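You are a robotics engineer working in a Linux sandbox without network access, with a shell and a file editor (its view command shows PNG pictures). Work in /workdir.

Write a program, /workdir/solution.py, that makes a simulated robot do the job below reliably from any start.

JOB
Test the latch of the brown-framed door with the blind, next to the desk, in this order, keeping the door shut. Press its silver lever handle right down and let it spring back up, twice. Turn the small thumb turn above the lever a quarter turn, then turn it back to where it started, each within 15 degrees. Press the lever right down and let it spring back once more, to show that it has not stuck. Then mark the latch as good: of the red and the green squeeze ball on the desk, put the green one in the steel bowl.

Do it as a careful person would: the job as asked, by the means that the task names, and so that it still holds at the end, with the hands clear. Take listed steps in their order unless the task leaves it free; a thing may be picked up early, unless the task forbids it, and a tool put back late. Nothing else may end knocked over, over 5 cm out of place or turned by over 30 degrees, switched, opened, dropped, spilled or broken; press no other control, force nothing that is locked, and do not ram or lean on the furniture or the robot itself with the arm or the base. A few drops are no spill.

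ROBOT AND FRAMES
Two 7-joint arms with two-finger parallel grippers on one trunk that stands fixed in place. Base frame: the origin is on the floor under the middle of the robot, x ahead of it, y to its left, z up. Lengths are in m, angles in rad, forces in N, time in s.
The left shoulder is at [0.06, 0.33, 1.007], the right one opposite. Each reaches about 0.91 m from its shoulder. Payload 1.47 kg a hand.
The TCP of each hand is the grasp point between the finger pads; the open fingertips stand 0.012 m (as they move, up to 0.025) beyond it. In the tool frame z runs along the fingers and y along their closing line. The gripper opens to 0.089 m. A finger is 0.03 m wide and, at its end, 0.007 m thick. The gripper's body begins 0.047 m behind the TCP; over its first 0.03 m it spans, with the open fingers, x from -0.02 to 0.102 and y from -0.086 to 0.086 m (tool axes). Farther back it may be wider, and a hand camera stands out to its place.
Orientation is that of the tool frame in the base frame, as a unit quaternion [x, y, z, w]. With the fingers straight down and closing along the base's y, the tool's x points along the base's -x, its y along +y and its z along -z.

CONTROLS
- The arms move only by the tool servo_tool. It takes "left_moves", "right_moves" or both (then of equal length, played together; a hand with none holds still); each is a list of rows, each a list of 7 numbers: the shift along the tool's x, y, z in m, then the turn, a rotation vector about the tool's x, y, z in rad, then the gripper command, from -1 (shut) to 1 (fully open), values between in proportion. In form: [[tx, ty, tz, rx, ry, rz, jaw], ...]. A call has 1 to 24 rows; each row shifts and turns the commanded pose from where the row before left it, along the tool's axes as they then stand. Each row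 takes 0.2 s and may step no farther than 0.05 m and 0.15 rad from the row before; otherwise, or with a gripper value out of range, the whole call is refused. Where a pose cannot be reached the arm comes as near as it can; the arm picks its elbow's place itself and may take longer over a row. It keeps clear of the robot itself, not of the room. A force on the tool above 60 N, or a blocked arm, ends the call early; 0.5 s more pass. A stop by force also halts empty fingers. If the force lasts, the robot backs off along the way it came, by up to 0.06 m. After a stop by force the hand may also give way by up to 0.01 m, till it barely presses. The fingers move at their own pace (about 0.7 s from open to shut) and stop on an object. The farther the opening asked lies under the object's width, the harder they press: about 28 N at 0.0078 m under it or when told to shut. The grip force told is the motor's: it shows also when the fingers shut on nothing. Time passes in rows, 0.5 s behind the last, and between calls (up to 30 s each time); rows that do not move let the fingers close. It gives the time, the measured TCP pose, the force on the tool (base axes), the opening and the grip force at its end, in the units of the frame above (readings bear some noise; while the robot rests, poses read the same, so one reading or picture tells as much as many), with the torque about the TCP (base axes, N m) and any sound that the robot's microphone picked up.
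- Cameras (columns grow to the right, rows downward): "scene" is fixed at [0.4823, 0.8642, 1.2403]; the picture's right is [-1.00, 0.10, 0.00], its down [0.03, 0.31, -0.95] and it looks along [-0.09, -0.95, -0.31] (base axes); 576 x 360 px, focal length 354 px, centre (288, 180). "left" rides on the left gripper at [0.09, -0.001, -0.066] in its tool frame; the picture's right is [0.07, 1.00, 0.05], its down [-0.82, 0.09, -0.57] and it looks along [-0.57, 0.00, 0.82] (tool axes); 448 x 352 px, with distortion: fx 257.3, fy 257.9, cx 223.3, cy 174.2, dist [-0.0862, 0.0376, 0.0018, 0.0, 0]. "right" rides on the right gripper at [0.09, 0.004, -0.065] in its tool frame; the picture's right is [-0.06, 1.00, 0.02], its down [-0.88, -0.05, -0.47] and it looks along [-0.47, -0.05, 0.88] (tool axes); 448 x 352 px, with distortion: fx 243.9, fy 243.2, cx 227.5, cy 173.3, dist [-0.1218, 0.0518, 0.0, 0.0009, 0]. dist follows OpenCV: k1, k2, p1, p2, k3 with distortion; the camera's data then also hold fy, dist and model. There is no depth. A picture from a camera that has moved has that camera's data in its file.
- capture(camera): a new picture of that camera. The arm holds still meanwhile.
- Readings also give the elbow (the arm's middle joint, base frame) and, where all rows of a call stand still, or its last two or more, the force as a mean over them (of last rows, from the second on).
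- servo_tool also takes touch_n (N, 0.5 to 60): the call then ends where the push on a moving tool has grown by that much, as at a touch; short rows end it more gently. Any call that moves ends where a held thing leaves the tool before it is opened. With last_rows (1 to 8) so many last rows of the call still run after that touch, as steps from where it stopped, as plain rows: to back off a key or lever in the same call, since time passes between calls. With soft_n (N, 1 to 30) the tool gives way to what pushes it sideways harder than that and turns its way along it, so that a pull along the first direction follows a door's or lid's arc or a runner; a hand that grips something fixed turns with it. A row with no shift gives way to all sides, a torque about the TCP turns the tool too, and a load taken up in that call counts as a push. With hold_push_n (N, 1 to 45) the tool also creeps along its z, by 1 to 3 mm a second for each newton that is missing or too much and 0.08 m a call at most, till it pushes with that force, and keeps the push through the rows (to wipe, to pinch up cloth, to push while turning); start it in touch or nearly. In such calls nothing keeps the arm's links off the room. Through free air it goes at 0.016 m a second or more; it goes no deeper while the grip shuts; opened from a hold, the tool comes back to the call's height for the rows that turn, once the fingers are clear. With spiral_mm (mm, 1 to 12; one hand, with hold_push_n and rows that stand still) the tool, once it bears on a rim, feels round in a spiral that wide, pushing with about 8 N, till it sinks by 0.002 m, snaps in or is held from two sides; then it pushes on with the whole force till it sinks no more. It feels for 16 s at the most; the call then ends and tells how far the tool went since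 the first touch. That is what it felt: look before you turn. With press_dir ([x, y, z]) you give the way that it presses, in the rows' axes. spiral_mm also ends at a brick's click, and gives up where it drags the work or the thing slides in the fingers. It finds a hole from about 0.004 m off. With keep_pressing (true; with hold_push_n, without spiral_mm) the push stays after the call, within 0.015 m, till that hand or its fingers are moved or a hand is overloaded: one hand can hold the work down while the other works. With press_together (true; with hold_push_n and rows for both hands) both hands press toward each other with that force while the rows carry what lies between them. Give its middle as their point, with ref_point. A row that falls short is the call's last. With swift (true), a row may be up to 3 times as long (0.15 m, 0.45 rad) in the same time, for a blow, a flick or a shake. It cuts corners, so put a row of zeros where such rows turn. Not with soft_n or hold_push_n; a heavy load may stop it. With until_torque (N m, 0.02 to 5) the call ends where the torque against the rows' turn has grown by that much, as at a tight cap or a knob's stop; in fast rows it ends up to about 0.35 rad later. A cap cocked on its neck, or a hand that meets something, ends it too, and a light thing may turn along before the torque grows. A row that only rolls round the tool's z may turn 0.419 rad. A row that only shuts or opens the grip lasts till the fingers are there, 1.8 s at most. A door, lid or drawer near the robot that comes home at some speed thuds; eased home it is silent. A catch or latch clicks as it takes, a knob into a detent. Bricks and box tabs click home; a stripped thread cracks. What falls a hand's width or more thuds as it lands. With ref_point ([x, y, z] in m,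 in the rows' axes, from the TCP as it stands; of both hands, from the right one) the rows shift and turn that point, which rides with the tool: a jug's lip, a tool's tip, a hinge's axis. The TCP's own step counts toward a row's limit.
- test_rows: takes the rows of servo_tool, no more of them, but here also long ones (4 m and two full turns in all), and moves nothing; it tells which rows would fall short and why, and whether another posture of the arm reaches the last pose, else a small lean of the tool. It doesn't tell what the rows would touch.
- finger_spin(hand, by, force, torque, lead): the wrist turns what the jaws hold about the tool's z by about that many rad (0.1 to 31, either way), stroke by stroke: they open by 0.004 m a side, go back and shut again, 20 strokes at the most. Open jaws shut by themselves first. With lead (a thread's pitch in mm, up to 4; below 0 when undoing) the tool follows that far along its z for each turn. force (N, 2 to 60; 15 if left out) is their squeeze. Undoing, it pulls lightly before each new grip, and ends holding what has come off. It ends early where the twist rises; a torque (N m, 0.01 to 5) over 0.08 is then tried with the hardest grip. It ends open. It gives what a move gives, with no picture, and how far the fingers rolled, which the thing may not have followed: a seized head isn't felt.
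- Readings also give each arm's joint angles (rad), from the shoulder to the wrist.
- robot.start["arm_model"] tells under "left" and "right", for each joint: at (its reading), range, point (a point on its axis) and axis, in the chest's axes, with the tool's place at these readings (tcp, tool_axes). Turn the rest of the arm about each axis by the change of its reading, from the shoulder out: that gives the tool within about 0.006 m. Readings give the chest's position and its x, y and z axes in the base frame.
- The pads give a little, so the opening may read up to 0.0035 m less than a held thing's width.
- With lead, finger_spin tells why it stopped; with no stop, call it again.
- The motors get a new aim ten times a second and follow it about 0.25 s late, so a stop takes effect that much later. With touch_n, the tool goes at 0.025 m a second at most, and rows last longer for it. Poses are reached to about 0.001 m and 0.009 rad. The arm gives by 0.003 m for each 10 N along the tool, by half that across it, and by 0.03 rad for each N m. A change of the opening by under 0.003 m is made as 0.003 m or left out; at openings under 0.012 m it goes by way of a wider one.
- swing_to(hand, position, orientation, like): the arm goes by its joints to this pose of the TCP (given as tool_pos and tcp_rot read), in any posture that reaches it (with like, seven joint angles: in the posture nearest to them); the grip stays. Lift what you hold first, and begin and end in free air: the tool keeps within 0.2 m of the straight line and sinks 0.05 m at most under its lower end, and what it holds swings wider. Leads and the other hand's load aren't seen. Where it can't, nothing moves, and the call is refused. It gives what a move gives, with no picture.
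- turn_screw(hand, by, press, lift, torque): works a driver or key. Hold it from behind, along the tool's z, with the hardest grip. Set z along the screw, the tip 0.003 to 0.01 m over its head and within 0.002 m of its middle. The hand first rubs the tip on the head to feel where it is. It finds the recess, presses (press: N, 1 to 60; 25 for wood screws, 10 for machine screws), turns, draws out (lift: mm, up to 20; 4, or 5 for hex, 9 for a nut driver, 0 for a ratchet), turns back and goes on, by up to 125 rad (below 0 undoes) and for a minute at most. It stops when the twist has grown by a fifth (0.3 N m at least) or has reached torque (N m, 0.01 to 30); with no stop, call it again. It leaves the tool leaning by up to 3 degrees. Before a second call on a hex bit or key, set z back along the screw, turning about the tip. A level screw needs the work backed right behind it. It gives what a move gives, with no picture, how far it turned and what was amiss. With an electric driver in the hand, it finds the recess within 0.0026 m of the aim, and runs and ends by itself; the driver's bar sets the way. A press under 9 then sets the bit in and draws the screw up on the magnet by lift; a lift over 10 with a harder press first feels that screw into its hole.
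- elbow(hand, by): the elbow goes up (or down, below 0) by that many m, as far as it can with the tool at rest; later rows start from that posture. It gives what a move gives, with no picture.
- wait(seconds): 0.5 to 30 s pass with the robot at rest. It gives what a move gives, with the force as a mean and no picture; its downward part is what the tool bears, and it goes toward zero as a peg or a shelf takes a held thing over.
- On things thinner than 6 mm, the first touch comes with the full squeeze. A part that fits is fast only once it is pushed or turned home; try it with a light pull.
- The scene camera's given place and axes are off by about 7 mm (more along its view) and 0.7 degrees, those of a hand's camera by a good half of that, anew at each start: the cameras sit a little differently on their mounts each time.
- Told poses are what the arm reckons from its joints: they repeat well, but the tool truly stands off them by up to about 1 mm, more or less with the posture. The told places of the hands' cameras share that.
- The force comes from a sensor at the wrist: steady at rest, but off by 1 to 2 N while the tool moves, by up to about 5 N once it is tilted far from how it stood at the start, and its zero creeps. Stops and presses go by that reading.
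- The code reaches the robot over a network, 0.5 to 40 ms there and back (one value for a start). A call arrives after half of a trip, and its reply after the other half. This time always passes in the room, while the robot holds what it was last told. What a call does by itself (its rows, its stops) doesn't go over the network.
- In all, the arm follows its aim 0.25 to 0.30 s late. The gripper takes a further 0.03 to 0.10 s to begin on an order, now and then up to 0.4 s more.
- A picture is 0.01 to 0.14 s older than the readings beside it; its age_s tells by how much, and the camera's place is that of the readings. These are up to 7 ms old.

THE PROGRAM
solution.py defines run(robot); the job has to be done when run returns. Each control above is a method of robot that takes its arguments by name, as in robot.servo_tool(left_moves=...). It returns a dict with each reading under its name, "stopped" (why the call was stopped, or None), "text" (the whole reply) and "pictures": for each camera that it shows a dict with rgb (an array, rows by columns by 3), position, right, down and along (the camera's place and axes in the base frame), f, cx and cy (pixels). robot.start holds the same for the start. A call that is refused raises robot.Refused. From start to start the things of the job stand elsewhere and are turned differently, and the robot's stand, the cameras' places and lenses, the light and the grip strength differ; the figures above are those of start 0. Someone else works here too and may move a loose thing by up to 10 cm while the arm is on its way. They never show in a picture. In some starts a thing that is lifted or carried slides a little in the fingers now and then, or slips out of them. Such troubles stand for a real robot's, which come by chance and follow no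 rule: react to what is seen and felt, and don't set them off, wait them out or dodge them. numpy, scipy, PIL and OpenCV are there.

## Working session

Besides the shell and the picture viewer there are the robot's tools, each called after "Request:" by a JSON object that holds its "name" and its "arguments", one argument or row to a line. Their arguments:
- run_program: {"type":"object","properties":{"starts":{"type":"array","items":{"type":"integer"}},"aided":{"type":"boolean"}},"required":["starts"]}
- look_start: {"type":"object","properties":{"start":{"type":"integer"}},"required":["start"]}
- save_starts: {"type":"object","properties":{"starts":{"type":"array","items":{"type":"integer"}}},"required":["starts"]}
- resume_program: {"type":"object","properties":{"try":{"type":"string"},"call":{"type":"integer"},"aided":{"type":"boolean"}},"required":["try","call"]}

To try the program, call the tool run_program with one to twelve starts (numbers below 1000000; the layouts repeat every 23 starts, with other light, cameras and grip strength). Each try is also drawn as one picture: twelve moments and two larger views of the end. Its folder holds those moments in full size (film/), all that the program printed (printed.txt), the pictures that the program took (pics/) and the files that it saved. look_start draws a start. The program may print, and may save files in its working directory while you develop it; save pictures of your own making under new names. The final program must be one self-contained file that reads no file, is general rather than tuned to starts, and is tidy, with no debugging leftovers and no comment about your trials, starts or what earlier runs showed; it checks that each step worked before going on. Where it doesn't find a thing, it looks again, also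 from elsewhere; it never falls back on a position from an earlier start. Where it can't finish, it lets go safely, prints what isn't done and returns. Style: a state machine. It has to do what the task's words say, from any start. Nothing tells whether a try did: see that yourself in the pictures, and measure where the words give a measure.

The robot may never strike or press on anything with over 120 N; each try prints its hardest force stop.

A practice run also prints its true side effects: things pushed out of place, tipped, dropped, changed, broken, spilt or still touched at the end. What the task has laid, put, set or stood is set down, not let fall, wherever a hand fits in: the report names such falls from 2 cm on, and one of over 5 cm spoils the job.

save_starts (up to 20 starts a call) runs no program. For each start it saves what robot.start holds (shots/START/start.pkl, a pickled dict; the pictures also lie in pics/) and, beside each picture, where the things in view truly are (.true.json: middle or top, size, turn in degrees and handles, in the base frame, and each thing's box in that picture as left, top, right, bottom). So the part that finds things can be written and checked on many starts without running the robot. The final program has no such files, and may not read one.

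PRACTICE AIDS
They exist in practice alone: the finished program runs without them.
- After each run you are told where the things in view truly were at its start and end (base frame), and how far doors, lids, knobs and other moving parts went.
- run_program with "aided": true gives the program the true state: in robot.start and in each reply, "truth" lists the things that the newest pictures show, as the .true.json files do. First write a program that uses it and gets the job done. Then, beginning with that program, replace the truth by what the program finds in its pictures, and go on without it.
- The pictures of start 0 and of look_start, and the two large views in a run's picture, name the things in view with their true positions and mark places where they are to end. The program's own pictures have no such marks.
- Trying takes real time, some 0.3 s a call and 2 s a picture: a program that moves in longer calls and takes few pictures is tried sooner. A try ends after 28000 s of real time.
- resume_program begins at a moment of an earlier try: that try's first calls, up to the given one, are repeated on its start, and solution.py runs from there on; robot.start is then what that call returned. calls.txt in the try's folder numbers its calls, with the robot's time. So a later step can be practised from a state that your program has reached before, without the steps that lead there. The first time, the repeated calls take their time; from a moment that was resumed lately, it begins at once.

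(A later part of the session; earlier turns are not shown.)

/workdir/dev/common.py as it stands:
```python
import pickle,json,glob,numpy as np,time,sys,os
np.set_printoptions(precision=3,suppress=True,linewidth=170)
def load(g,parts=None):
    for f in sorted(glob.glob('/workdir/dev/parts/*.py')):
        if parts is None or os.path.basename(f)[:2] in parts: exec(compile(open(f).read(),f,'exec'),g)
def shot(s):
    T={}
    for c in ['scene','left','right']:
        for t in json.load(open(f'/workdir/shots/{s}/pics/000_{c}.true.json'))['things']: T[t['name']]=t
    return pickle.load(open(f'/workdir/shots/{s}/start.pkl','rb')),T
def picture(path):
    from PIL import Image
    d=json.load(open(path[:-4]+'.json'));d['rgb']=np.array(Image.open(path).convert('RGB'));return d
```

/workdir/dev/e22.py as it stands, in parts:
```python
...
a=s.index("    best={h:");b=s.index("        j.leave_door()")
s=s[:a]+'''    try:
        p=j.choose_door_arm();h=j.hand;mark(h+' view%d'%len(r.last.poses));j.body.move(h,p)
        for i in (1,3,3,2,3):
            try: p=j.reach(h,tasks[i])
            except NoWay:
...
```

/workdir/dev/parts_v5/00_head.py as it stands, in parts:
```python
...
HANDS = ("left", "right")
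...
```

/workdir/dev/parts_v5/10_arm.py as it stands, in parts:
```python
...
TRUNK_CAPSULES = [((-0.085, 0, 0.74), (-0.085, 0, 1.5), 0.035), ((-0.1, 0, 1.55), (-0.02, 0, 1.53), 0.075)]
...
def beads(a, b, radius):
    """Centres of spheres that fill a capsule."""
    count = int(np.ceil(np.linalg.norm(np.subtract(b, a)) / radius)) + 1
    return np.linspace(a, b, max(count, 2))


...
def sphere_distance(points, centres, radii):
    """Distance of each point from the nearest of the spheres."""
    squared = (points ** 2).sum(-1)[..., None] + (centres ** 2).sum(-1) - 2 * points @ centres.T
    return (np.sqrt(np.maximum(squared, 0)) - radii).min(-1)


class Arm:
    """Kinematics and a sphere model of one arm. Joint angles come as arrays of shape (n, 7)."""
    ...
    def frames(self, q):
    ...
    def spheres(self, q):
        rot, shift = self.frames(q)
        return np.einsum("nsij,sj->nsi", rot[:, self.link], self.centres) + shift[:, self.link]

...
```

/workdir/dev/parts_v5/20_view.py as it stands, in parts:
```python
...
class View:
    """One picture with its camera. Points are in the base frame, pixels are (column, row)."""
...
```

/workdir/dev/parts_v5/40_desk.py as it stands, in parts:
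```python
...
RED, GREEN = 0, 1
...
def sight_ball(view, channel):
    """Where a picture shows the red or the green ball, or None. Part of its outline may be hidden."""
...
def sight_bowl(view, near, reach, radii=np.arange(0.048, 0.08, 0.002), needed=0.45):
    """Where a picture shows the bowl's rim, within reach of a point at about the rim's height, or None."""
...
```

View /tmp/m.png

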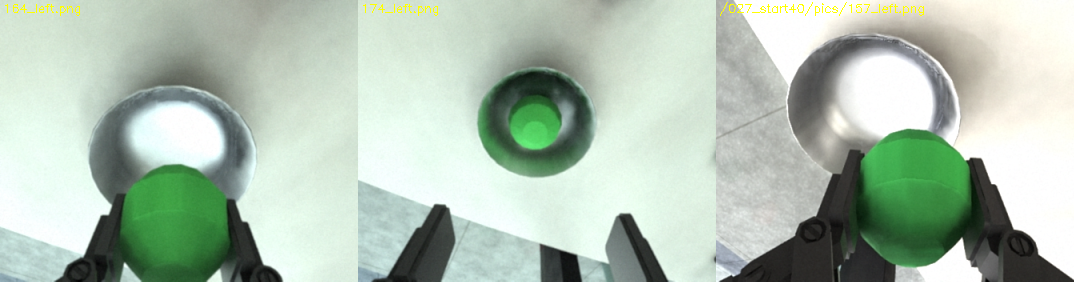

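```bash
cd /workdir/dev; export OMP_NUM_THREADS=1 OPENBLAS_NUM_THREADS=1; cat > t31.py <<'E'
from common import *
load(globals())
R=[]
tr=[(c, r) for a, b, r in TRUNK_CAPSULES for c in beads(a, b, r)];tr=[np.array(x) for x in zip(*tr)]
for d in sorted(glob.glob('../runs/0[12]*/log.pkl')):
    log=pickle.load(open(d,'rb'))
    if not isinstance(log,list) or not isinstance(log[0],tuple) or log[0][0]!='start': continue
    prev=log[0][2];c=0;arms={h:Arm(h,prev) for h in HANDS}
    for n,k,o in log[1:]:
        if n=='swing_to' and 'refused' not in o and 'like' in k:
            h=k['hand'];a=arms[h];q1=np.array(o[h+'_joint angles']);l=np.array(k['like'])
            S=a.spheres(np.array([l,q1]));dd=np.linalg.norm(S[0]-S[1],axis=-1).max()
            g=(sphere_distance(S,*tr)-a.radii)[:,a.link>1].min(1)
            rot,sh=a.frames(np.array([l,q1]));el=rot[:,3]@a.points[3]+sh[:,3];el[:,1]*=(1 if h=='left' else -1)
            R.append((dd,np.linalg.norm(q1-l),*g,*el[0],*el[1],h=='left'))
R=np.array(R);np.save('/tmp/R.npy',R)
bad=(R[:,0]>.04)
for lo,hi in zip([-1,.03,.05,.07,.09,.11,.14,.2],[.03,.05,.07,.09,.11,.14,.2,1]):
    m=(R[:,2]>lo)&(R[:,2]<=hi);print('trunk gap',lo,hi,m.sum(),bad[m].sum())
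for lo,hi in zip([-1,.06,.08,.1,.12,.14,.16,.2],[.06,.08,.1,.12,.14,.16,.2,1]):
    m=(R[:,5]>lo)&(R[:,5]<=hi);print('elbow y',lo,hi,m.sum(),bad[m].sum())
m=bad&(R[:,5]<.14)&(R[:,1]<2);print(R[m][-22:,:10].round(2))
v=View(picture('../runs/027_start38/pics/174_left.png'));print(sight_ball(v,GREEN),sight_bowl(v,np.array([.544,.504,.91]),.04,needed=.3),v.score)
E
python3 t31.py
```

```text
trunk gap -1 0.03 0 0
trunk gap 0.03 0.05 12 2
trunk gap 0.05 0.07 95 12
trunk gap 0.07 0.09 124 12
trunk gap 0.09 0.11 113 6
trunk gap 0.11 0.14 203 12
trunk gap 0.14 0.2 1075 20
trunk gap 0.2 1 505 30
elbow y -1 0.06 44 18
elbow y 0.06 0.08 36 7
elbow y 0.08 0.1 38 7
elbow y 0.1 0.12 51 7
elbow y 0.12 0.14 67 3
elbow y 0.14 0.16 57 2
elbow y 0.16 0.2 146 4
elbow y 0.2 1 1688 46
[[ 0.06  0.42  0.07  0.09  0.05  0.06  1.13  0.06  0.08  1.17]
 [ 0.08  0.59  0.1   0.11  0.09  0.04  1.06  0.1   0.06  1.13]
 [ 0.27  1.61  0.05  0.19  0.05  0.04  1.05  0.12  0.18  1.26]
 [ 0.2   1.1   0.09  0.19  0.07  0.07  1.15  0.14  0.2   1.26]
 [ 0.27  1.62  0.05  0.19  0.05  0.04  1.05  0.12  0.18  1.26]
 [ 0.13  0.74  0.15  0.17  0.21  0.11  1.14  0.17  0.18  1.24]
 [ 0.17  1.08  0.14  0.17  0.15  0.06  1.09  0.13  0.14  1.23]
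 [ 0.25  1.59  0.08  0.12  0.09  0.03  1.03  0.06  0.15  1.24]
 [ 0.06  0.39  0.06  0.09  0.01  0.11  1.2   0.01  0.15  1.24]
 [ 0.14  1.65  0.08  0.17  0.05  0.1   1.19  0.17  0.12  1.19]
 [ 0.11  0.76  0.07  0.1   0.06  0.08  1.17  0.02  0.15  1.24]
 [ 0.04  0.29  0.08  0.09  0.08  0.08  1.16  0.06  0.09  1.19]
 [ 0.04  0.31  0.06  0.07  0.01  0.11  1.2   0.    0.13  1.22]
 [ 0.09  0.66  0.07  0.09  0.04  0.08  1.17  0.03  0.13  1.22]
 [ 0.05  0.34  0.08  0.08  0.09  0.05  1.09  0.08  0.06  1.13]
 [ 0.07  0.49  0.05  0.08 -0.01  0.11  1.2  -0.01  0.16  1.24]
 [ 0.08  0.56  0.06  0.08  0.03  0.08  1.17  0.02  0.13  1.22]
 [ 0.29  1.81  0.09  0.15  0.08  0.03  1.01  0.08  0.17  1.26]
 [ 0.15  0.8   0.11  0.16  0.11  0.04  1.04  0.16  0.1   1.16]
 [ 0.16  0.9   0.1   0.15  0.1   0.04  1.03  0.13  0.09  1.17]
 [ 0.19  1.21  0.1   0.13  0.09  0.03  1.02  0.11  0.1   1.19]
 [ 0.3   1.82  0.09  0.15  0.08  0.03  1.01  0.08  0.17  1.26]]
Sighting(origin=array([0.46 , 0.465, 1.126]), direction=array([ 0.339,  0.149, -0.929]), ratio=np.float64(7.611053172726076)) None 0.2734335975100049
```

```bash
cd /workdir/dev && ls parts && wc -l parts/* && cat build.sh && cat parts/00_head.py parts/10_arm.py
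```

```text
00_head.py
10_arm.py
20_view.py
30_latch.py
40_desk.py
50_body.py
60_ways.py
70_job.py
80_dev.py
   73 parts/00_head.py
  300 parts/10_arm.py
   90 parts/20_view.py
  195 parts/30_latch.py
   68 parts/40_desk.py
  106 parts/50_body.py
  109 parts/60_ways.py
  610 parts/70_job.py
   17 parts/80_dev.py
 1568 total
#!/bin/bash
cd /workdir/dev
if [ "$1" = final ]; then cat parts/*.py | grep -v '#DEV' | sed 's/Refused as e:/Refused:/' > ../solution.py; else cat parts/*.py > ../solution.py; fi
python3 -m py_compile ../solution.py && wc -l ../solution.py; date
"""Test the door latch (lever twice, thumb turn there and back, lever once), then put the green ball in the bowl."""

import contextlib
import copy
import enum
import functools
import itertools
from collections import namedtuple

import cv2
import numpy as np
from scipy import ndimage, optimize, signal
from scipy.spatial.transform import Rotation

HANDS = ("left", "right")
UP = np.array([0.0, 0.0, 1.0])
FULL_OPENING = 0.089
FINGER_TIP = 0.025         # how far nearly shut fingers reach beyond the TCP
FINGER_HALF_WIDTH = 0.015
FINGER_THICKNESS = 0.007


class Trouble(Exception):
    """A step did not work."""


class NoWay(Trouble):
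    """An arm has no room for a step, or no free path to it."""


# ---------------------------------------------------------------- geometry

def unit(v):
    v = np.asarray(v, float)
    return v / np.linalg.norm(v, axis=-1, keepdims=True)


def turn(axis, angle):
    return Rotation.from_rotvec(unit(axis) * angle).as_matrix()


def rotvec(matrix):
    return Rotation.from_matrix(matrix).as_rotvec()


def heading(yaw):
    return np.array([np.cos(yaw), np.sin(yaw), 0.0])


def axes_from(z, x_hint):
    """Rotation matrix with the given z axis and its x axis as near to x_hint as can be."""
    z = unit(z)
    y = unit(np.cross(z, x_hint))
    return np.column_stack([np.cross(y, z), y, z])


def in_steps(poses, shift, angle):
    """The poses after the first, with enough between them that no step is longer than shift or angle."""
    for (p0, r0), (p1, r1) in zip(poses, poses[1:]):
        twist = rotvec(r0.T @ r1)
        count = int(max(np.linalg.norm(p1 - p0) / shift, np.linalg.norm(twist) / angle)) + 1
        for part in np.arange(1, count + 1) / count:
            yield p0 + part * (p1 - p0), r0 @ Rotation.from_rotvec(part * twist).as_matrix()


def level_distance(a, b):
    return np.linalg.norm((a - b)[..., :2], axis=-1)


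def other(hand):
    return HANDS[1 - HANDS.index(hand)]


# ---------------------------------------------------------------- arm model and planning

# Capsules round the right arm's links with all joints at zero: link, ends (from the shoulder), radius.
LINK_CAPSULES = [
    (0, (0, 0, -0.25), (0, 0, 0), 0.048),
    (1, (0, 0, 0), (0, 0.09, 0), 0.048),
    (2, (0, 0.095, 0), (0, 0.085, 0.115), 0.043),
    (2, (0, 0.08, 0.115), (0, 0, 0.115), 0.047),
    (2, (0, 0, 0.115), (0, 0, 0.2), 0.047),
    (3, (0, 0, 0.2), (0.0525, 0, 0.293), 0.046),
    (3, (0.0525, 0.005, 0.293), (0.0525, -0.08, 0.293), 0.046),
    (4, (0.0525, -0.085, 0.293), (-0.025, -0.075, 0.385), 0.041),
    (4, (-0.025, -0.07, 0.385), (-0.025, 0, 0.385), 0.044),
    (4, (-0.025, 0, 0.385), (-0.025, 0, 0.48), 0.042),
    (5, (-0.025, 0, 0.48), (-0.025, -0.05, 0.55), 0.039),
    (5, (-0.025, -0.05, 0.55), (-0.025, -0.05, 0.6355), 0.041),
    (6, (-0.025, 0, 0.6355), (-0.101, 0, 0.63), 0.042),
    (6, (-0.101, 0, 0.63), (-0.101, 0, 0.72), 0.042),
]
# Capsules round the hand, in the tool frame: body, camera, plug, knuckles and open fingers.
HAND_CAPSULES = [
    ((0, 0, -0.15), (0, 0, -0.085), 0.045),
    ((0.04, 0, -0.11), (0.092, 0, -0.07), 0.022),
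    ((-0.045, 0, -0.115), (-0.045, 0, -0.09), 0.02),
    ((0, 0.066, -0.065), (0, -0.066, -0.065), 0.021),
    ((0, 0.046, -0.035), (0, 0.046, 0), 0.016),
    ((0, -0.046, -0.035), (0, -0.046, 0), 0.016),
    ((0, 0, -0.02), (0, 0, 0.01), 0.016),
]
# The robot's mast and head, and the plate that carries the arms, in the base frame.
TRUNK_CAPSULES = [((-0.085, 0, 0.74), (-0.085, 0, 1.5), 0.035), ((-0.1, 0, 1.55), (-0.02, 0, 1.53), 0.075)]
TRUNK_PLATE = (np.array([0.01, 0.0, 0.37]), np.array([0.155, 0.46, 0.37]))
JOINT_GIVE = 0.001  # rad for each N m
HAND_GIVE = 0.0001  # m for each N


def beads(a, b, radius):
    """Centres of spheres that fill a capsule."""
    count = int(np.ceil(np.linalg.norm(np.subtract(b, a)) / radius)) + 1
    return np.linspace(a, b, max(count, 2))


def box_distance(points, centre, half):
    d = np.abs(points - centre) - half
    return np.linalg.norm(np.maximum(d, 0), axis=-1) + np.minimum(d.max(-1), 0)


def sphere_distance(points, centres, radii):
    """Distance of each point from the nearest of the spheres."""
    squared = (points ** 2).sum(-1)[..., None] + (centres ** 2).sum(-1) - 2 * points @ centres.T
    return (np.sqrt(np.maximum(squared, 0)) - radii).min(-1)


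class Arm:
    """Kinematics and a sphere model of one arm. Joint angles come as arrays of shape (n, 7)."""

    def __init__(self, hand, start):
        model = start["arm_model"][hand]
        chest = np.array(start["chest position"])
        self.hand = hand
        self.low, self.high = np.array(model["range"]).T
        self.axes, self.points = unit(model["axis"]), np.array(model["point"]) + chest
        rot, shift = (a[0] for a in self.frames(-np.array([model["at"]])))
        self.axes = np.einsum("kij,kj->ki", rot[:7], self.axes)
        self.points = np.einsum("kij,kj->ki", rot[:7], self.points) + shift[:7]
        self.tcp = rot[7] @ (np.array(model["tcp"]) + chest) + shift[7]
        self.tool_axes = Rotation.from_matrix(rot[7] @ np.array(model["tool_axes"]).T).as_matrix()

        mirror = np.array([1, -1 if hand == "left" else 1, 1])
        spheres = [(link, self.points[0] + c * mirror, r) for link, a, b, r in LINK_CAPSULES for c in beads(a, b, r)]
        spheres += [(7, self.tcp + self.tool_axes @ c, r) for a, b, r in HAND_CAPSULES for c in beads(a, b, r)]
        self.link, self.centres, self.radii = (np.array(column) for column in zip(*spheres))
        self.open_hand = (self.centres[self.link == 7] - self.tcp) @ self.tool_axes

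    def set_opening(self, opening):
        width = 0.58 + 0.42 * opening / FULL_OPENING
        self.centres[self.link == 7] = self.tcp + self.open_hand * [1, width, 1] @ self.tool_axes.T

    def frames(self, q):
        rot, shift = np.tile(np.eye(3), (len(q), 8, 1, 1)), np.zeros((len(q), 8, 3))
        for j, (axis, point) in enumerate(zip(self.axes, self.points)):
            k = np.cross(np.eye(3), axis)
            step = np.eye(3) + np.sin(q[:, j, None, None]) * k + (1 - np.cos(q[:, j, None, None])) * (k @ k)
            rot[:, j + 1] = rot[:, j] @ step
            shift[:, j + 1] = shift[:, j] + (rot[:, j] - rot[:, j + 1]) @ point
        return rot, shift

    def tool(self, q):
        rot, shift = self.frames(q)
        return rot[:, 7] @ self.tcp + shift[:, 7], rot[:, 7] @ self.tool_axes

    def spheres(self, q):
        rot, shift = self.frames(q)
        return np.einsum("nsij,sj->nsi", rot[:, self.link], self.centres) + shift[:, self.link]

    def jacobian(self, q):
        """Tool position, tool axes and the Jacobian, in which a radian counts as 0.25 m."""
        rot, shift = self.frames(q)
        tcp = rot[:, 7] @ self.tcp + shift[:, 7]
        axes = np.einsum("nkij,kj->nki", rot[:, :7], self.axes)
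        points = np.einsum("nkij,kj->nki", rot[:, :7], self.points) + shift[:, :7]
        columns = np.concatenate([np.cross(axes, tcp[:, None] - points), 0.25 * axes], axis=2)
        return tcp, rot[:, 7] @ self.tool_axes, columns.transpose(0, 2, 1)

    def solve(self, position, axes, seeds, steps=40):
        """Joint angles near each seed that give the pose, and which of them do reach it."""
        q = np.array(seeds, float)
        for _ in range(steps):
            tcp, rot, jac = self.jacobian(q)
            error = np.hstack([position - tcp, 0.25 * rotvec(axes @ rot.transpose(0, 2, 1))])
            reached = np.linalg.norm(error, axis=1) < 1e-3
            if reached.all():
                break
            gram = jac @ jac.transpose(0, 2, 1) + 2e-4 * np.eye(6)
            step = np.einsum("nij,ni->nj", jac, np.linalg.solve(gram, error[..., None])[..., 0])
            step /= np.maximum(1, np.abs(step).max(1, keepdims=True) / 0.5)
            q = np.clip(q + step, self.low + 0.03, self.high - 0.03)
        return q, reached

    def give(self, posture, force):
        """About how far the tool yields to a force."""
        levers = self.jacobian(posture[None])[2][0, :3]
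        return JOINT_GIVE * levers @ (force @ levers) + HAND_GIVE * force

    def may_reach(self, pose):
        """A quick test that the wrist is not too far from the shoulder."""
        x, y, z = pose[1].T @ (pose[0] - self.points[0])
        wrist = self.tool_axes.T @ (self.tcp - self.points[5])
        length = np.linalg.norm(np.diff(self.points[[0, 3, 5]], axis=0), axis=1).sum()
        return np.hypot(np.hypot(x, y) - np.hypot(*wrist[:2]), z - wrist[2]) < length

    def random(self, rng, count):
        return rng.uniform(self.low + 0.15, self.high - 0.15, (count, 7))

    def ease(self, q):
        """From 0 to 1: low at a joint's end, near a singular posture, or where the elbow would rather be elsewhere."""
        to_limit = np.minimum(q - self.low, self.high - q).min(1)
        _, agility, directions = np.linalg.svd(self.jacobian(q)[2])
        to_middle = np.abs((directions[:, -1] * (q - (self.low + self.high) / 2)).sum(1))
        return np.min([to_limit / 0.4, agility[:, -1] / 0.07, np.clip(1.9 - 0.6 * to_middle, 0.4, 1)], axis=0)

    def self_clearance(self, centres):
        gaps = []
        for near, far in ((self.link <= 3, self.link >= 6), (self.link <= 1, self.link == 5)):
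            gaps.append(self._least_gap(centres, near, far))
        gaps.append(self._least_gap(centres, (self.link == 4) | (self.link == 5), self.link == 7) + 0.015)
        return np.min(gaps, axis=0)

    def _least_gap(self, centres, first, second):
        distance = np.linalg.norm(centres[:, first, None] - centres[:, None, second], axis=-1)
        return (distance - self.radii[first, None] - self.radii[second]).min((1, 2))


# One way to do a step: how much less it is liked, and its tool poses, of which the first is in free air.
Way = namedtuple("Way", "penalty poses")
Plan = namedtuple("Plan", "merit postures poses")


class Planner:
    """Postures and joint paths for one arm that keep off the robot and off the given obstacles.

    An obstacle, like the other arm, is given as a function that tells the distance of points from it.
    """

    def __init__(self, arm, other_arm, obstacles, rng):
        self.arm, self.other_arm, self.obstacles, self.rng = arm, other_arm, obstacles, rng
        trunk = [(c, r) for a, b, r in TRUNK_CAPSULES for c in beads(a, b, r)]
        self.trunk = [np.array(column) for column in zip(*trunk)]

    def gaps(self, q, at_work=False):
        """The free room round each moving sphere. A hand at work may come as near to things as it must."""
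        centres = self.arm.spheres(q)
        room = np.min([obstacle(centres) for obstacle in self.obstacles], axis=0)
        if at_work:
            room[:, self.arm.link == 7] = np.inf
        robot = sphere_distance(centres, *self.trunk), box_distance(centres, *TRUNK_PLATE), self.other_arm(centres)
        gaps = (np.min([room, *robot], axis=0) - self.arm.radii)[:, self.arm.link > 1]
        return np.column_stack([gaps, self.arm.self_clearance(centres) + 0.01])

    def plans(self, ways, now):
        """Plans for any of the ways, best first: roomy, easy for the joints and near the present posture."""
        plans = []
        for way in sorted(ways, key=lambda way: way.penalty):
            if plans and plans[0].merit > 1.9 - way.penalty:
                break
            seeds = np.vstack([now + self.rng.normal(0, 0.5, (40, 7)), self.arm.random(self.rng, 110)])
            found = self._follow(way, seeds, now)
            if found:
                seeds = np.repeat([plan.postures[0] for plan in found[:4]], 10, axis=0)
                found += self._follow(way, seeds + self.rng.normal(0, 0.25, seeds.shape), now)[:1]
            found += self._follow(Way(way.penalty - 0.2, way.poses), now[None], now)  # as the arm stands
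            plans = sorted(plans + found, key=lambda plan: -plan.merit)
        return plans

    def gets_through(self, poses, now):
        """Whether the arm can go through the poses from the posture that it has, if only just."""
        return bool(self._follow(Way(0, poses), now[None], now, strictness=0.4))

    def _follow(self, way, seeds, now, strictness=1.0):
        """The best plans that begin near the seeds and get through all of the way's poses."""
        q, reached = self.arm.solve(*way.poses[0], seeds)
        tracks = q[reached][:, None]
        for pose in in_steps(way.poses, 0.08, 0.42):
            if not len(tracks):
                break
            q, reached = self.arm.solve(*pose, tracks[:, -1], 10)
            smooth = np.abs(q - tracks[:, -1]).max(1) < 0.9
            tracks = np.concatenate([tracks, q[:, None]], axis=1)[reached & smooth]
        if not len(tracks):
            return []
        q = tracks.reshape(-1, 7)
        gap = self.gaps(q, at_work=True).reshape(len(tracks), -1).min(1)
        ease = self.arm.ease(q).reshape(len(tracks), -1).min(1)
        distance = np.linalg.norm(tracks[:, 0] - now, axis=1)
        merit = np.minimum(gap / 0.055, 1) + ease - 0.06 * distance - way.penalty
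        fitness = np.min([gap / 0.018, ease / 0.15, (self.gaps(tracks[:, 0]).min(1) + 0.01) / 0.018], axis=0)
        usable = [i for i in np.argsort(-merit) if fitness[i] > strictness]
        return [Plan(merit[i], tracks[i], way.poses) for i in usable[:6]]

    def aside(self, now):
        """Postures near the present one with room all round, best first."""
        spread = self.rng.uniform(0.1, 0.9, (3000, 1))
        q = np.clip(now + spread * self.rng.normal(size=(3000, 7)), self.arm.low + 0.3, self.arm.high - 0.3)
        gap = np.concatenate([self.gaps(part).min(1) for part in np.split(q, 20)])
        merit = np.minimum(gap / 0.06, 1) + 0.3 * self.arm.ease(q) - 0.12 * np.linalg.norm(q - now, axis=1)
        return q[np.argsort(-merit)[:4]]

    def path(self, start, goal):
        """Postures a short swing apart that lead to the goal through free space, or None."""
        if self.gaps(goal[None]).min() < 0.005:
            return None
        for margin in (0.045, 0.03, 0.018):
            free_part = self._line_test(start, goal, margin)
            corners = self._connect(start, goal, free_part)
            if corners:
                corners = self._shorten(corners, free_part)
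                return [station for a, b in zip(corners, corners[1:])
                        for station in np.linspace(a, b, int(np.abs(b - a).max() / 0.3) + 2)[1:]]
        return None

    def is_next(self, start, goal):
        """Whether one short, free swing leads from the start to the goal."""
        return np.abs(goal - start).max() < 1.2 and self._line_test(start, goal, 0.008)(start, goal)[1]

    def _line_test(self, start, goal, margin):
        """A function that tells how far a straight joint line keeps the margin, and whether to its end.

        A part that is closer than that to something at the start or the goal may not go closer still.
        """
        ends = np.array([start, goal])
        end_gaps = self.gaps(ends)

        def free_part(a, b):
            q = np.linspace(a, b, int(np.abs(b - a).max() / 0.04) + 2)
            from_ends = np.linalg.norm(q[:, None] - ends, axis=-1)[..., None]
            needed = np.minimum(margin, (end_gaps - 0.004 + 0.02 * from_ends).min(1))
            blocked = np.flatnonzero((self.gaps(q) < needed).any(1))
            return (q[max(blocked[0] - 3, 0)], False) if len(blocked) else (b, True)

        return free_part

    def _connect(self, start, goal, free_part):
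        """Two random trees that grow toward each other."""
        if free_part(start, goal)[1]:
            return [start, goal]
        trees = [[[start]], [[goal]]]

        def grow(tree, target, reach):
            branch = tree[int(np.argmin(np.linalg.norm([b[-1] - target for b in tree], axis=1)))]
            way = target - branch[-1]
            tip, arrived = free_part(branch[-1], branch[-1] + way * min(1, reach / (np.linalg.norm(way) + 1e-9)))
            if arrived or np.abs(tip - branch[-1]).max() > 0.03:
                tree.append(branch + [tip])
                return tree[-1], arrived
            return branch, False

        for attempt in range(400):
            side = attempt % 2
            target = start + self.rng.uniform() * (goal - start) + self.rng.normal(0, 0.4 + attempt / 300, 7)
            mine, _ = grow(trees[side], np.clip(target, self.arm.low + 0.15, self.arm.high - 0.15), 1.0)
            theirs, joined = grow(trees[1 - side], mine[-1], np.inf)
            if joined:
                corners = mine + theirs[-2::-1]
                return corners[::-1] if side else corners
        return None

    def _shorten(self, corners, free_part):
        for _ in range(4):
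            i = 0
            while i < len(corners) - 2:
                if free_part(corners[i], corners[i + 2])[1]:
                    del corners[i + 1]
                    continue
                nearer = 0.7 * corners[i + 1] + 0.15 * (corners[i] + corners[i + 2])
                if free_part(corners[i], nearer)[1] and free_part(nearer, corners[i + 2])[1]:
                    corners[i + 1] = nearer
                i += 1
        return corners
```

```bash
cd /workdir/dev && cat parts/20_view.py parts/40_desk.py
```

```text
# ---------------------------------------------------------------- pictures

class View:
    """One picture with its camera. Points are in the base frame, pixels are (column, row)."""

    def __init__(self, picture):
        self.rgb = np.asarray(picture["rgb"], np.float32)
        self.grey = cv2.GaussianBlur(self.rgb[..., 1:].mean(2), (0, 0), 0.7)
        self.position = np.array(picture["position"], float)
        self.axes = np.column_stack([picture["right"], picture["down"], picture["along"]])
        self.focal = np.array([picture["f"], picture.get("fy", picture["f"])])
        self.centre = np.array([picture["cx"], picture["cy"]]) - 0.5
        self.dist = np.array(picture.get("dist", np.zeros(5)), float)

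    def _distort(self, xy):
        k1, k2, p1, p2, k3 = self.dist
        x, y = xy[..., 0], xy[..., 1]
        r2 = np.minimum(x * x + y * y, 2.0)
        radial = 1 + r2 * (k1 + r2 * (k2 + r2 * k3))
        return np.stack([x * radial + 2 * p1 * x * y + p2 * (r2 + 2 * x * x),
                         y * radial + p1 * (r2 + 2 * y * y) + 2 * p2 * x * y], axis=-1)

    def project(self, points):
        local = (points - self.position) @ self.axes
        xy = np.where(local[..., 2:] > 0.01, local[..., :2] / np.maximum(local[..., 2:], 0.01), 4.0)
        return self._distort(np.clip(xy, -4, 4)) * self.focal + self.centre

    def rays(self, pixels):
        seen = (np.asarray(pixels, float) - self.centre) / self.focal
        xy = seen.copy()
        for _ in range(10):
            xy += seen - self._distort(xy)
        return unit(np.concatenate([xy, np.ones_like(xy[..., :1])], axis=-1) @ self.axes.T)

    def sample(self, points, image=None, outside=np.nan):
        """The grey value, or that of another image of this view, where the points appear."""
        pixels = self.project(points)
        image = self.grey if image is None else image
        return ndimage.map_coordinates(image, [pixels[..., 1], pixels[..., 0]], order=1, cval=outside)

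    def remounted(self, correction):
        """This view with its camera shifted and turned (six numbers, in the camera's own axes)."""
        view = copy.copy(self)
        view.position = self.position + self.axes @ correction[:3]
        view.axes = self.axes @ Rotation.from_rotvec(correction[3:]).as_matrix()
        return view


# A thing as one camera sees it: it lies at origin + direction * ratio * size.
Sighting = namedtuple("Sighting", "origin direction ratio")
Thing = namedtuple("Thing", "centre size")


def sighting_of(view, centre, size):
    return Sighting(view.position, unit(centre - view.position), np.linalg.norm(centre - view.position) / size)


def at_size(sighting, size):
    return Thing(sighting.origin + sighting.direction * sighting.ratio * size, size)


def at_height(sighting, z):
    return sighting.origin + sighting.direction * (z - sighting.origin[2]) / min(sighting.direction[2], -0.01)


def locate(sightings, size, size_spread=0.15):
    """The thing that best explains the sightings, given its rough size, and the worst misfit in spreads."""
    rows, targets = [np.array([[0, 0, 0, 1 / (size * size_spread)]])], [[1 / size_spread]]
    for origin, direction, ratio in sightings:
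        along = np.outer(direction, direction)
        weight = (np.eye(3) - along) / (0.002 + 0.01 * ratio * size) + along / (0.06 * ratio * size)
        rows.append(weight @ np.column_stack([np.eye(3), -ratio * direction]))
        targets.append(weight @ origin)
    rows, targets = np.vstack(rows), np.concatenate(targets)
    solution = np.linalg.lstsq(rows, targets, rcond=None)[0]
    return Thing(solution[:3], solution[3]), np.abs(rows @ solution - targets).max()


def triangulate(sightings, size):
    """The thing on which most sightings agree, from directions far enough apart, or None."""
    sightings = [s for s in sightings if s is not None][-8:]
    for count in range(len(sightings), 1, -1):
        fits = [locate(group, size) for group in itertools.combinations(sightings, count)
                if min(a.direction @ b.direction for a in group for b in group) < np.cos(0.15)]
        thing, misfit = min(fits, key=lambda fit: fit[1], default=(None, np.inf))
        if misfit < 2.5:
            return thing
    return None


# ---------------------------------------------------------------- seeing the balls and the bowl

RED, GREEN = 0, 1
BALL_RADIUS, BOWL_RADIUS, BOWL_HEIGHT = 0.03, 0.063, 0.053  # rough sizes, refined from the pictures


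def colourfulness(view, channel):
    """How far one colour channel stands above the other two, from about 0 for grey to 1."""
    rgb = cv2.GaussianBlur(view.rgb, (0, 0), 0.8)
    return (rgb[..., channel] - np.delete(rgb, channel, axis=2).max(2)) / (rgb[..., channel] + 25)


def sight_ball(view, channel):
    """Where a picture shows the red or the green ball, or None. Part of its outline may be hidden."""
    strength = colourfulness(view, channel)
    peak = ndimage.minimum_filter(strength, 7).max()
    if peak < (0.4 if channel == RED else 0.2):
        return None
    mask = cv2.morphologyEx((strength > 0.5 * peak).astype(np.uint8), cv2.MORPH_OPEN, np.ones((5, 5)))
    outline = max(cv2.findContours(mask, cv2.RETR_EXTERNAL, cv2.CHAIN_APPROX_NONE)[0], key=cv2.contourArea)[:, 0]
    outline = outline[((outline > 1) & (outline < np.array(mask.shape[::-1]) - 2)).all(1)]
    if len(outline) < 30:
        return None
    rays = view.rays(outline)
    trios = rays[np.random.default_rng(0).integers(len(rays), size=(200, 3))]
    axes = np.cross(trios[:, 1] - trios[:, 0], trios[:, 2] - trios[:, 0]) + 1e-12
    axes = unit(axes) * np.sign(axes @ rays[0])[:, None]
    radii = np.arccos(np.clip((axes * trios[:, 0]).sum(1), -1, 1))[:, None]
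    tolerance = 0.04 * np.linalg.norm(rays.std(0)) + 0.7 / view.focal[0]
    on_cone = (np.abs(np.arccos(np.clip(axes @ rays.T, -1, 1)) - radii) < tolerance) & (radii < 0.5)
    rays = rays[on_cone[on_cone.sum(1).argmax()]]
    if len(rays) < 25:
        return None
    cone = np.linalg.lstsq(rays, np.ones(len(rays)), rcond=None)[0]
    angle = np.arccos(min(1 / np.linalg.norm(cone), 1)) + 0.5 / view.focal[0]
    if len(rays) < 2.2 * angle * view.focal[0]:
        return None
    return Sighting(view.position, unit(cone), 1 / np.sin(angle))


def sight_bowl(view, near, reach, radii=np.arange(0.048, 0.08, 0.002), needed=0.45):
    """Where a picture shows the bowl's rim, within reach of a point at about the rim's height, or None."""
    cell, border = 0.002, 50
    steps = cell * np.arange(-int(reach / cell) - border, int(reach / cell) + border + 1)
    plane = near + np.stack(np.broadcast_arrays(steps[:, None], steps, 0.0), axis=-1)
    coloured = np.maximum(colourfulness(view, RED), colourfulness(view, GREEN)) > 0.2
    hidden = view.sample(plane, cv2.dilate(coloured.astype(np.float32), np.ones((7, 7))), outside=1.0)
    image = np.log(view.sample(plane, outside=0.0) + 20)
    slope = ndimage.gaussian_filter(image, 0.8, order=(1, 0)) + 1j * ndimage.gaussian_filter(image, 0.8, order=(0, 1))
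    edges = slope ** 2 / (np.abs(slope) ** 2 + 0.03 ** 2) * (ndimage.maximum_filter(hidden, 5) < 0.5)

    offset = np.add.outer(np.arange(-border, border + 1), 1j * np.arange(-border, border + 1)) + 1e-9
    scores = []
    for radius in radii:
        ring = np.exp(-0.5 * ((np.abs(offset) - radius / cell) / 0.6) ** 2)
        kernel = ring * np.conj(offset / np.abs(offset)) ** 2 / ring.sum()
        scores.append(signal.fftconvolve(edges, kernel, "same").real)
    scores = np.array(scores) * (box_distance(plane * [1, 1, 0], *TRUNK_PLATE) > 0.05)
    scores *= np.linalg.norm(plane - near, axis=-1) < reach
    view.score = scores.max()  #DEV
    if scores.max() < needed:
        return None
    top = ndimage.label(scores > 0.85 * scores.max())[0]
    level, row, column = np.nonzero(top == top.flat[scores.argmax()])
    weights = scores[level, row, column] - 0.85 * scores.max()
    return sighting_of(view, np.average(plane[row, column], 0, weights), np.average(radii[level], 0, weights))
```

```bash
cd /workdir/dev && cat parts/50_body.py parts/60_ways.py parts/80_dev.py
```

```text
# ---------------------------------------------------------------- driving the robot

class Body:
    """The robot, its latest readings, and the pose and opening that each hand was last told."""

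    def __init__(self, robot):
        self.robot = robot
        self.readings = dict(robot.start)
        self.arms = {hand: Arm(hand, robot.start) for hand in HANDS}
        self.aim = {hand: self.pose(hand) for hand in HANDS}
        self.aim_unsure = dict.fromkeys(HANDS, False)
        self.jaw = dict.fromkeys(HANDS, 1.0)
        self.first_views = {name: View(picture) for name, picture in robot.start["pictures"].items()}
        self.mounts = {}
        for hand, (position, axes) in self.aim.items():
            view = self.first_views[hand]
            self.mounts[hand] = axes.T @ (view.position - position), axes_from(axes.T @ view.axes[:, 2], [1, 0, 0])

    def read(self, hand, name):
        return np.array(self.readings[f"{hand}_{name}"], float)

    def pose(self, hand):
        return self.read(hand, "tool_pos"), Rotation.from_quat(self.read(hand, "tcp_rot")).as_matrix()

    def joints(self, hand):
        return self.read(hand, "joint angles")

    def look(self, camera):
        return View(self.robot.capture(camera=camera)["pictures"][camera])

    def looking_pose(self, hand, eye, target, roll, dip):
        """The tool pose that puts the hand's camera at the eye, with the target by dip over the picture's middle."""
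        offset, camera_axes = self.mounts[hand]
        axes = axes_from(target - eye, UP) @ turn(UP, roll) @ turn([0, 1, 0], -dip) @ camera_axes.T
        return eye - axes @ offset, axes

    def _servo(self, hand, steps, **stops):
        rows = [[*map(float, step), self.jaw[hand]] for step in steps]
        self.readings.update(self.robot.servo_tool(**{f"{hand}_moves": rows}, **stops))
        if self.readings["stopped"]:
            self.aim[hand], self.aim_unsure[hand] = self.pose(hand), True
        return self.readings["stopped"]

    def grip(self, hand, opening):
        """Drive the fingers to an opening and give the opening that they reach."""
        self.jaw[hand] = float(np.clip(2 * opening / FULL_OPENING - 1, -1, 1))
        self._servo(hand, np.zeros((4, 6)))
        self.arms[hand].set_opening(self.read(hand, "opening"))
        return float(self.read(hand, "opening"))

    def set_fingers(self, hand, opening):
        """Bring empty fingers to an opening, unless they have it."""
        if abs(self.read(hand, "opening") - opening) > 0.003:
            self.grip(hand, opening)

    def push(self, hand, poses, speed=0.1, spin=0.6, **stops):
        """Lead the tool through the poses, whatever it meets. Gives why it stopped early, or None."""
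        track = [self.aim[hand], *in_steps([self.aim[hand], *poses], 0.2 * speed, 0.2 * spin)]
        steps = [[*r0.T @ (p1 - p0), *rotvec(r0.T @ r1)] for (p0, r0), (p1, r1) in zip(track, track[1:])]
        for first in range(0, len(steps), 24):
            stopped = self._servo(hand, steps[first:first + 24], **stops)
            if stopped:
                return stopped
        self.aim[hand] = track[-1]
        return None

    def move(self, hand, poses, speed=0.1):
        """Lead the tool through free air, and check that it arrives.

        After a stop under load the robot's aim differs from the pose that it tells, so make up what is missing.
        """
        self.push(hand, poses, speed)
        for _ in range(3):
            self.aim_unsure[hand] &= np.linalg.norm(self.pose(hand)[0] - poses[-1][0]) > 0.003
            if self.aim_unsure[hand] and not self.readings["stopped"]:
                self.aim[hand] = self.pose(hand)
                self.push(hand, poses[-1:], speed)
        self._check_arrival(hand, poses[-1][0])

    def _check_arrival(self, hand, position):
        stopped = self.readings["stopped"]
        if stopped or np.linalg.norm(self.pose(hand)[0] - position) > 0.01:
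            self.aim[hand], self.aim_unsure[hand] = self.pose(hand), True
            raise Trouble(f"the {hand} arm was {stopped}") if stopped else NoWay(f"the {hand} hand fell short")

    def shift(self, hand, offset, speed=0.1):
        position, axes = self.aim[hand]
        self.move(hand, [(position + offset, axes)], speed)

    def swing(self, hand, posture):
        """Go toward a nearby posture: by the servo if that leads there too, else by the joints."""
        arm, now = self.arms[hand], self.joints(hand)
        poses = list(zip(*arm.tool(np.linspace(now, posture, int(np.abs(posture - now).max() / 0.1) + 2))))[1:]
        served = functools.reduce(lambda q, pose: arm.solve(*pose, q)[0], poses, now[None])
        if np.linalg.norm(served - posture) < 0.08 and arm.ease(np.array([now, posture])).min() > 0.45:
            return self.move(hand, poses, 0.15)
        position, axes = poses[-1]
        try:
            self.readings.update(self.robot.swing_to(hand=hand, position=position.tolist(), like=posture.tolist(),
                                                     orientation=Rotation.from_matrix(axes).as_quat().tolist()))
        except self.robot.Refused:
            return self.move(hand, poses)
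        self.aim[hand] = position, axes
        self._check_arrival(hand, position)


# ---------------------------------------------------------------- ways to do the steps

QUARTER = np.pi / 2
BALL_DEPTH = 0.012  # the middle of a held ball lies this far beyond the TCP
ROLLS = np.arange(-5, 7) * np.pi / 6
HOVER = 0.13        # a hand looks at what it is to take, or has left, from this far back


def latch_view_ways(latch):
    """Close looks with the camera over, beside and off the plates, so that its own error shows too."""
    ways = []
    for (side, side_cost), (back, back_cost), (yaw, yaw_cost) in itertools.product(
            ((1, 0), (-1, 0.6)), ((0.135, 0), (0.115, 0.2)), ((0, 0), (-0.35, 0.1), (0.35, 0.3))):
        axes = turn(UP, yaw) @ turn(latch.right, -0.1 * side) @ axes_from(latch.inward, side * UP)
        middle = latch.centre - 0.01 * UP - back * axes[:, 2]
        poses = [(middle, axes), (middle + 0.06 * latch.right, axes), (middle - 0.01 * UP, axes @ turn(UP, QUARTER)),
                 (middle - 0.04 * latch.right, axes @ turn(UP, 0.4))]
        ways.append(Way(side_cost + back_cost + yaw_cost, poses))
    return ways


def on_lever(latch, angle, axes):
    """The pose in which the shut fingers lie with their edge near the lever's end and it is down by the angle.

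    Fingers that come at a slant stay farther out, so that their joints do not catch on the lever.
    """
    contact = 0.89 * latch.lever_length * latch.spoke(angle) + latch.lever_radius * latch.spoke(angle - QUARTER)
    fingers = latch.lever_pivot + contact + FINGER_HALF_WIDTH * UP + FINGER_THICKNESS * latch.right
    return backed((fingers, axes), 0.007 + 0.018 * abs(axes[:, 1] @ latch.inward))


def angle_under_fingers(latch, pose):
    """How far down the lever is when the fingers lie on it in this pose."""
    return min(np.arange(-0.2, 1.4, 0.005), key=lambda a: np.linalg.norm(on_lever(latch, a, pose[1])[0] - pose[0]))


def lever_ways(latch):
    """Wait over the lever, then go down with it. Fingers that come from the left or below press the door shut."""
    ways = []
    for (yaw, yaw_cost), (pitch, pitch_cost) in itertools.product(
            ((0, 0), (-0.22, 0.1), (-0.42, 0.25), (-0.51, 0.55), (-0.6, 0.9), (0.2, 0.5)),
            ((0, 0), (0.15, 0.25), (-0.15, 0.35))):
        axes = turn(UP, yaw) @ turn(latch.right, pitch) @ axes_from(latch.inward, UP)
        top, middle, bottom = (on_lever(latch, angle, axes) for angle in (0, 0.4, 0.85))
        ways.append(Way(yaw_cost + pitch_cost, [backed(raised(top, 0.028), 0.02), raised(top, 0.018), middle, bottom]))
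    return ways


def feeling_ways(latch):
    """Wait before the lever, touch its front with the shut fingertips, and go on as for a press."""
    ways = []
    for penalty, poses in lever_ways(latch):
        axes = poses[0][1]
        stand_off = latch.lever_radius + FINGER_THICKNESS * abs(axes[:, 1] @ latch.inward)
        tips = latch.lever_pivot + 0.6 * latch.lever_length * latch.right - stand_off * latch.inward
        touch = backed((tips, axes), FINGER_TIP)
        ways.append(Way(penalty, [backed(touch, 0.022), touch, *poses]))
    return ways


def thumb_ways(latch, blade, angle):
    """Wait before the thumb turn, go in on its blade as it stands, and turn it clockwise by the angle."""
    ways = []
    for (side, side_cost), (back, back_cost) in itertools.product(((1, 0), (-1, 0.2)), ((0.1, 0), (0.082, 0.15))):
        axes = turn(latch.inward, blade) @ axes_from(latch.inward, side * UP)
        hold = latch.centre - (FINGER_TIP + 0.004) * latch.inward
        poses = [(latch.centre - back * latch.inward, axes), (hold, axes), (hold, axes @ turn(UP, angle))]
        ways.append(Way(side_cost + back_cost, poses))
    return ways


def followed_by(ways, later):
    """The ways going on through the later poses, so that one posture serves for all."""
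    return [Way(way.penalty, way.poses + later) for way in ways]


def second_choice(ways):
    return [Way(way.penalty + 0.6, way.poses) for way in ways]


def over_desk(shoulder, point, tilt, roll):
    """The pose that holds a ball at the point from above, the fingers leaning away from the shoulder by tilt."""
    away = unit((point - shoulder) * [1, 1, 0])
    axes = axes_from(np.sin(tilt) * away - np.cos(tilt) * UP, -away) @ turn(UP, roll)
    return point - BALL_DEPTH * axes[:, 2], axes


def backed(pose, distance):
    return pose[0] - distance * pose[1][:, 2], pose[1]


def raised(pose, height):
    return pose[0] + height * UP, pose[1]


def bowl_distance(points, bowl):
    return np.linalg.norm(np.maximum([level_distance(points, bowl.centre) - bowl.size,
                                      points[..., 2] - bowl.centre[2]], 0), axis=0)


def hand_gap(pose, distance, with_fingers):
    """The least gap between the open hand in a pose and things whose distance is given as a function."""
    spheres = [(c, r) for a, b, r in HAND_CAPSULES[:4] for c in beads(a, b, r)]
    if with_fingers:
        spheres += [((x, y, z), 0.008) for x in (-0.009, 0.009) for y in (-0.051, 0.051) for z in (-0.04, -0.02, 0.004)]
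    centres, radii = (np.array(column) for column in zip(*spheres))
    return (distance(pose[0] + centres @ pose[1].T) - radii).min()


class _Log:  #DEV
    def __init__(s, r): s.r = r; s.start = r.start; s.Refused = r.Refused; s.log = [("start", {}, {k: v for k, v in r.start.items() if k != "pictures"})]  #DEV
    def note(s, what, *a): s.log.append(("note", {"what": what, "a": [tuple(x) if isinstance(x, tuple) else x for x in a]}, {}))  #DEV
    def __getattr__(s, n):  #DEV
        def f(**k):  #DEV
            try: o = getattr(s.r, n)(**k)  #DEV
            except s.Refused as e: s.log.append((n, k, {"refused": str(e)})); raise  #DEV
            s.log.append((n, k, {a: b for a, b in o.items() if a != "pictures"}))  #DEV
            if o.get("stopped") and "as much as was asked" not in o["stopped"]: print("   STOP", o["stopped"])  #DEV
            return o  #DEV
        return f  #DEV
_run = run  #DEV
def run(robot):  #DEV
    import pickle  #DEV
    r = _Log(robot)  #DEV
    try: _run(r)  #DEV
    finally: pickle.dump(r.log, open("log.pkl", "wb"))  #DEV
```

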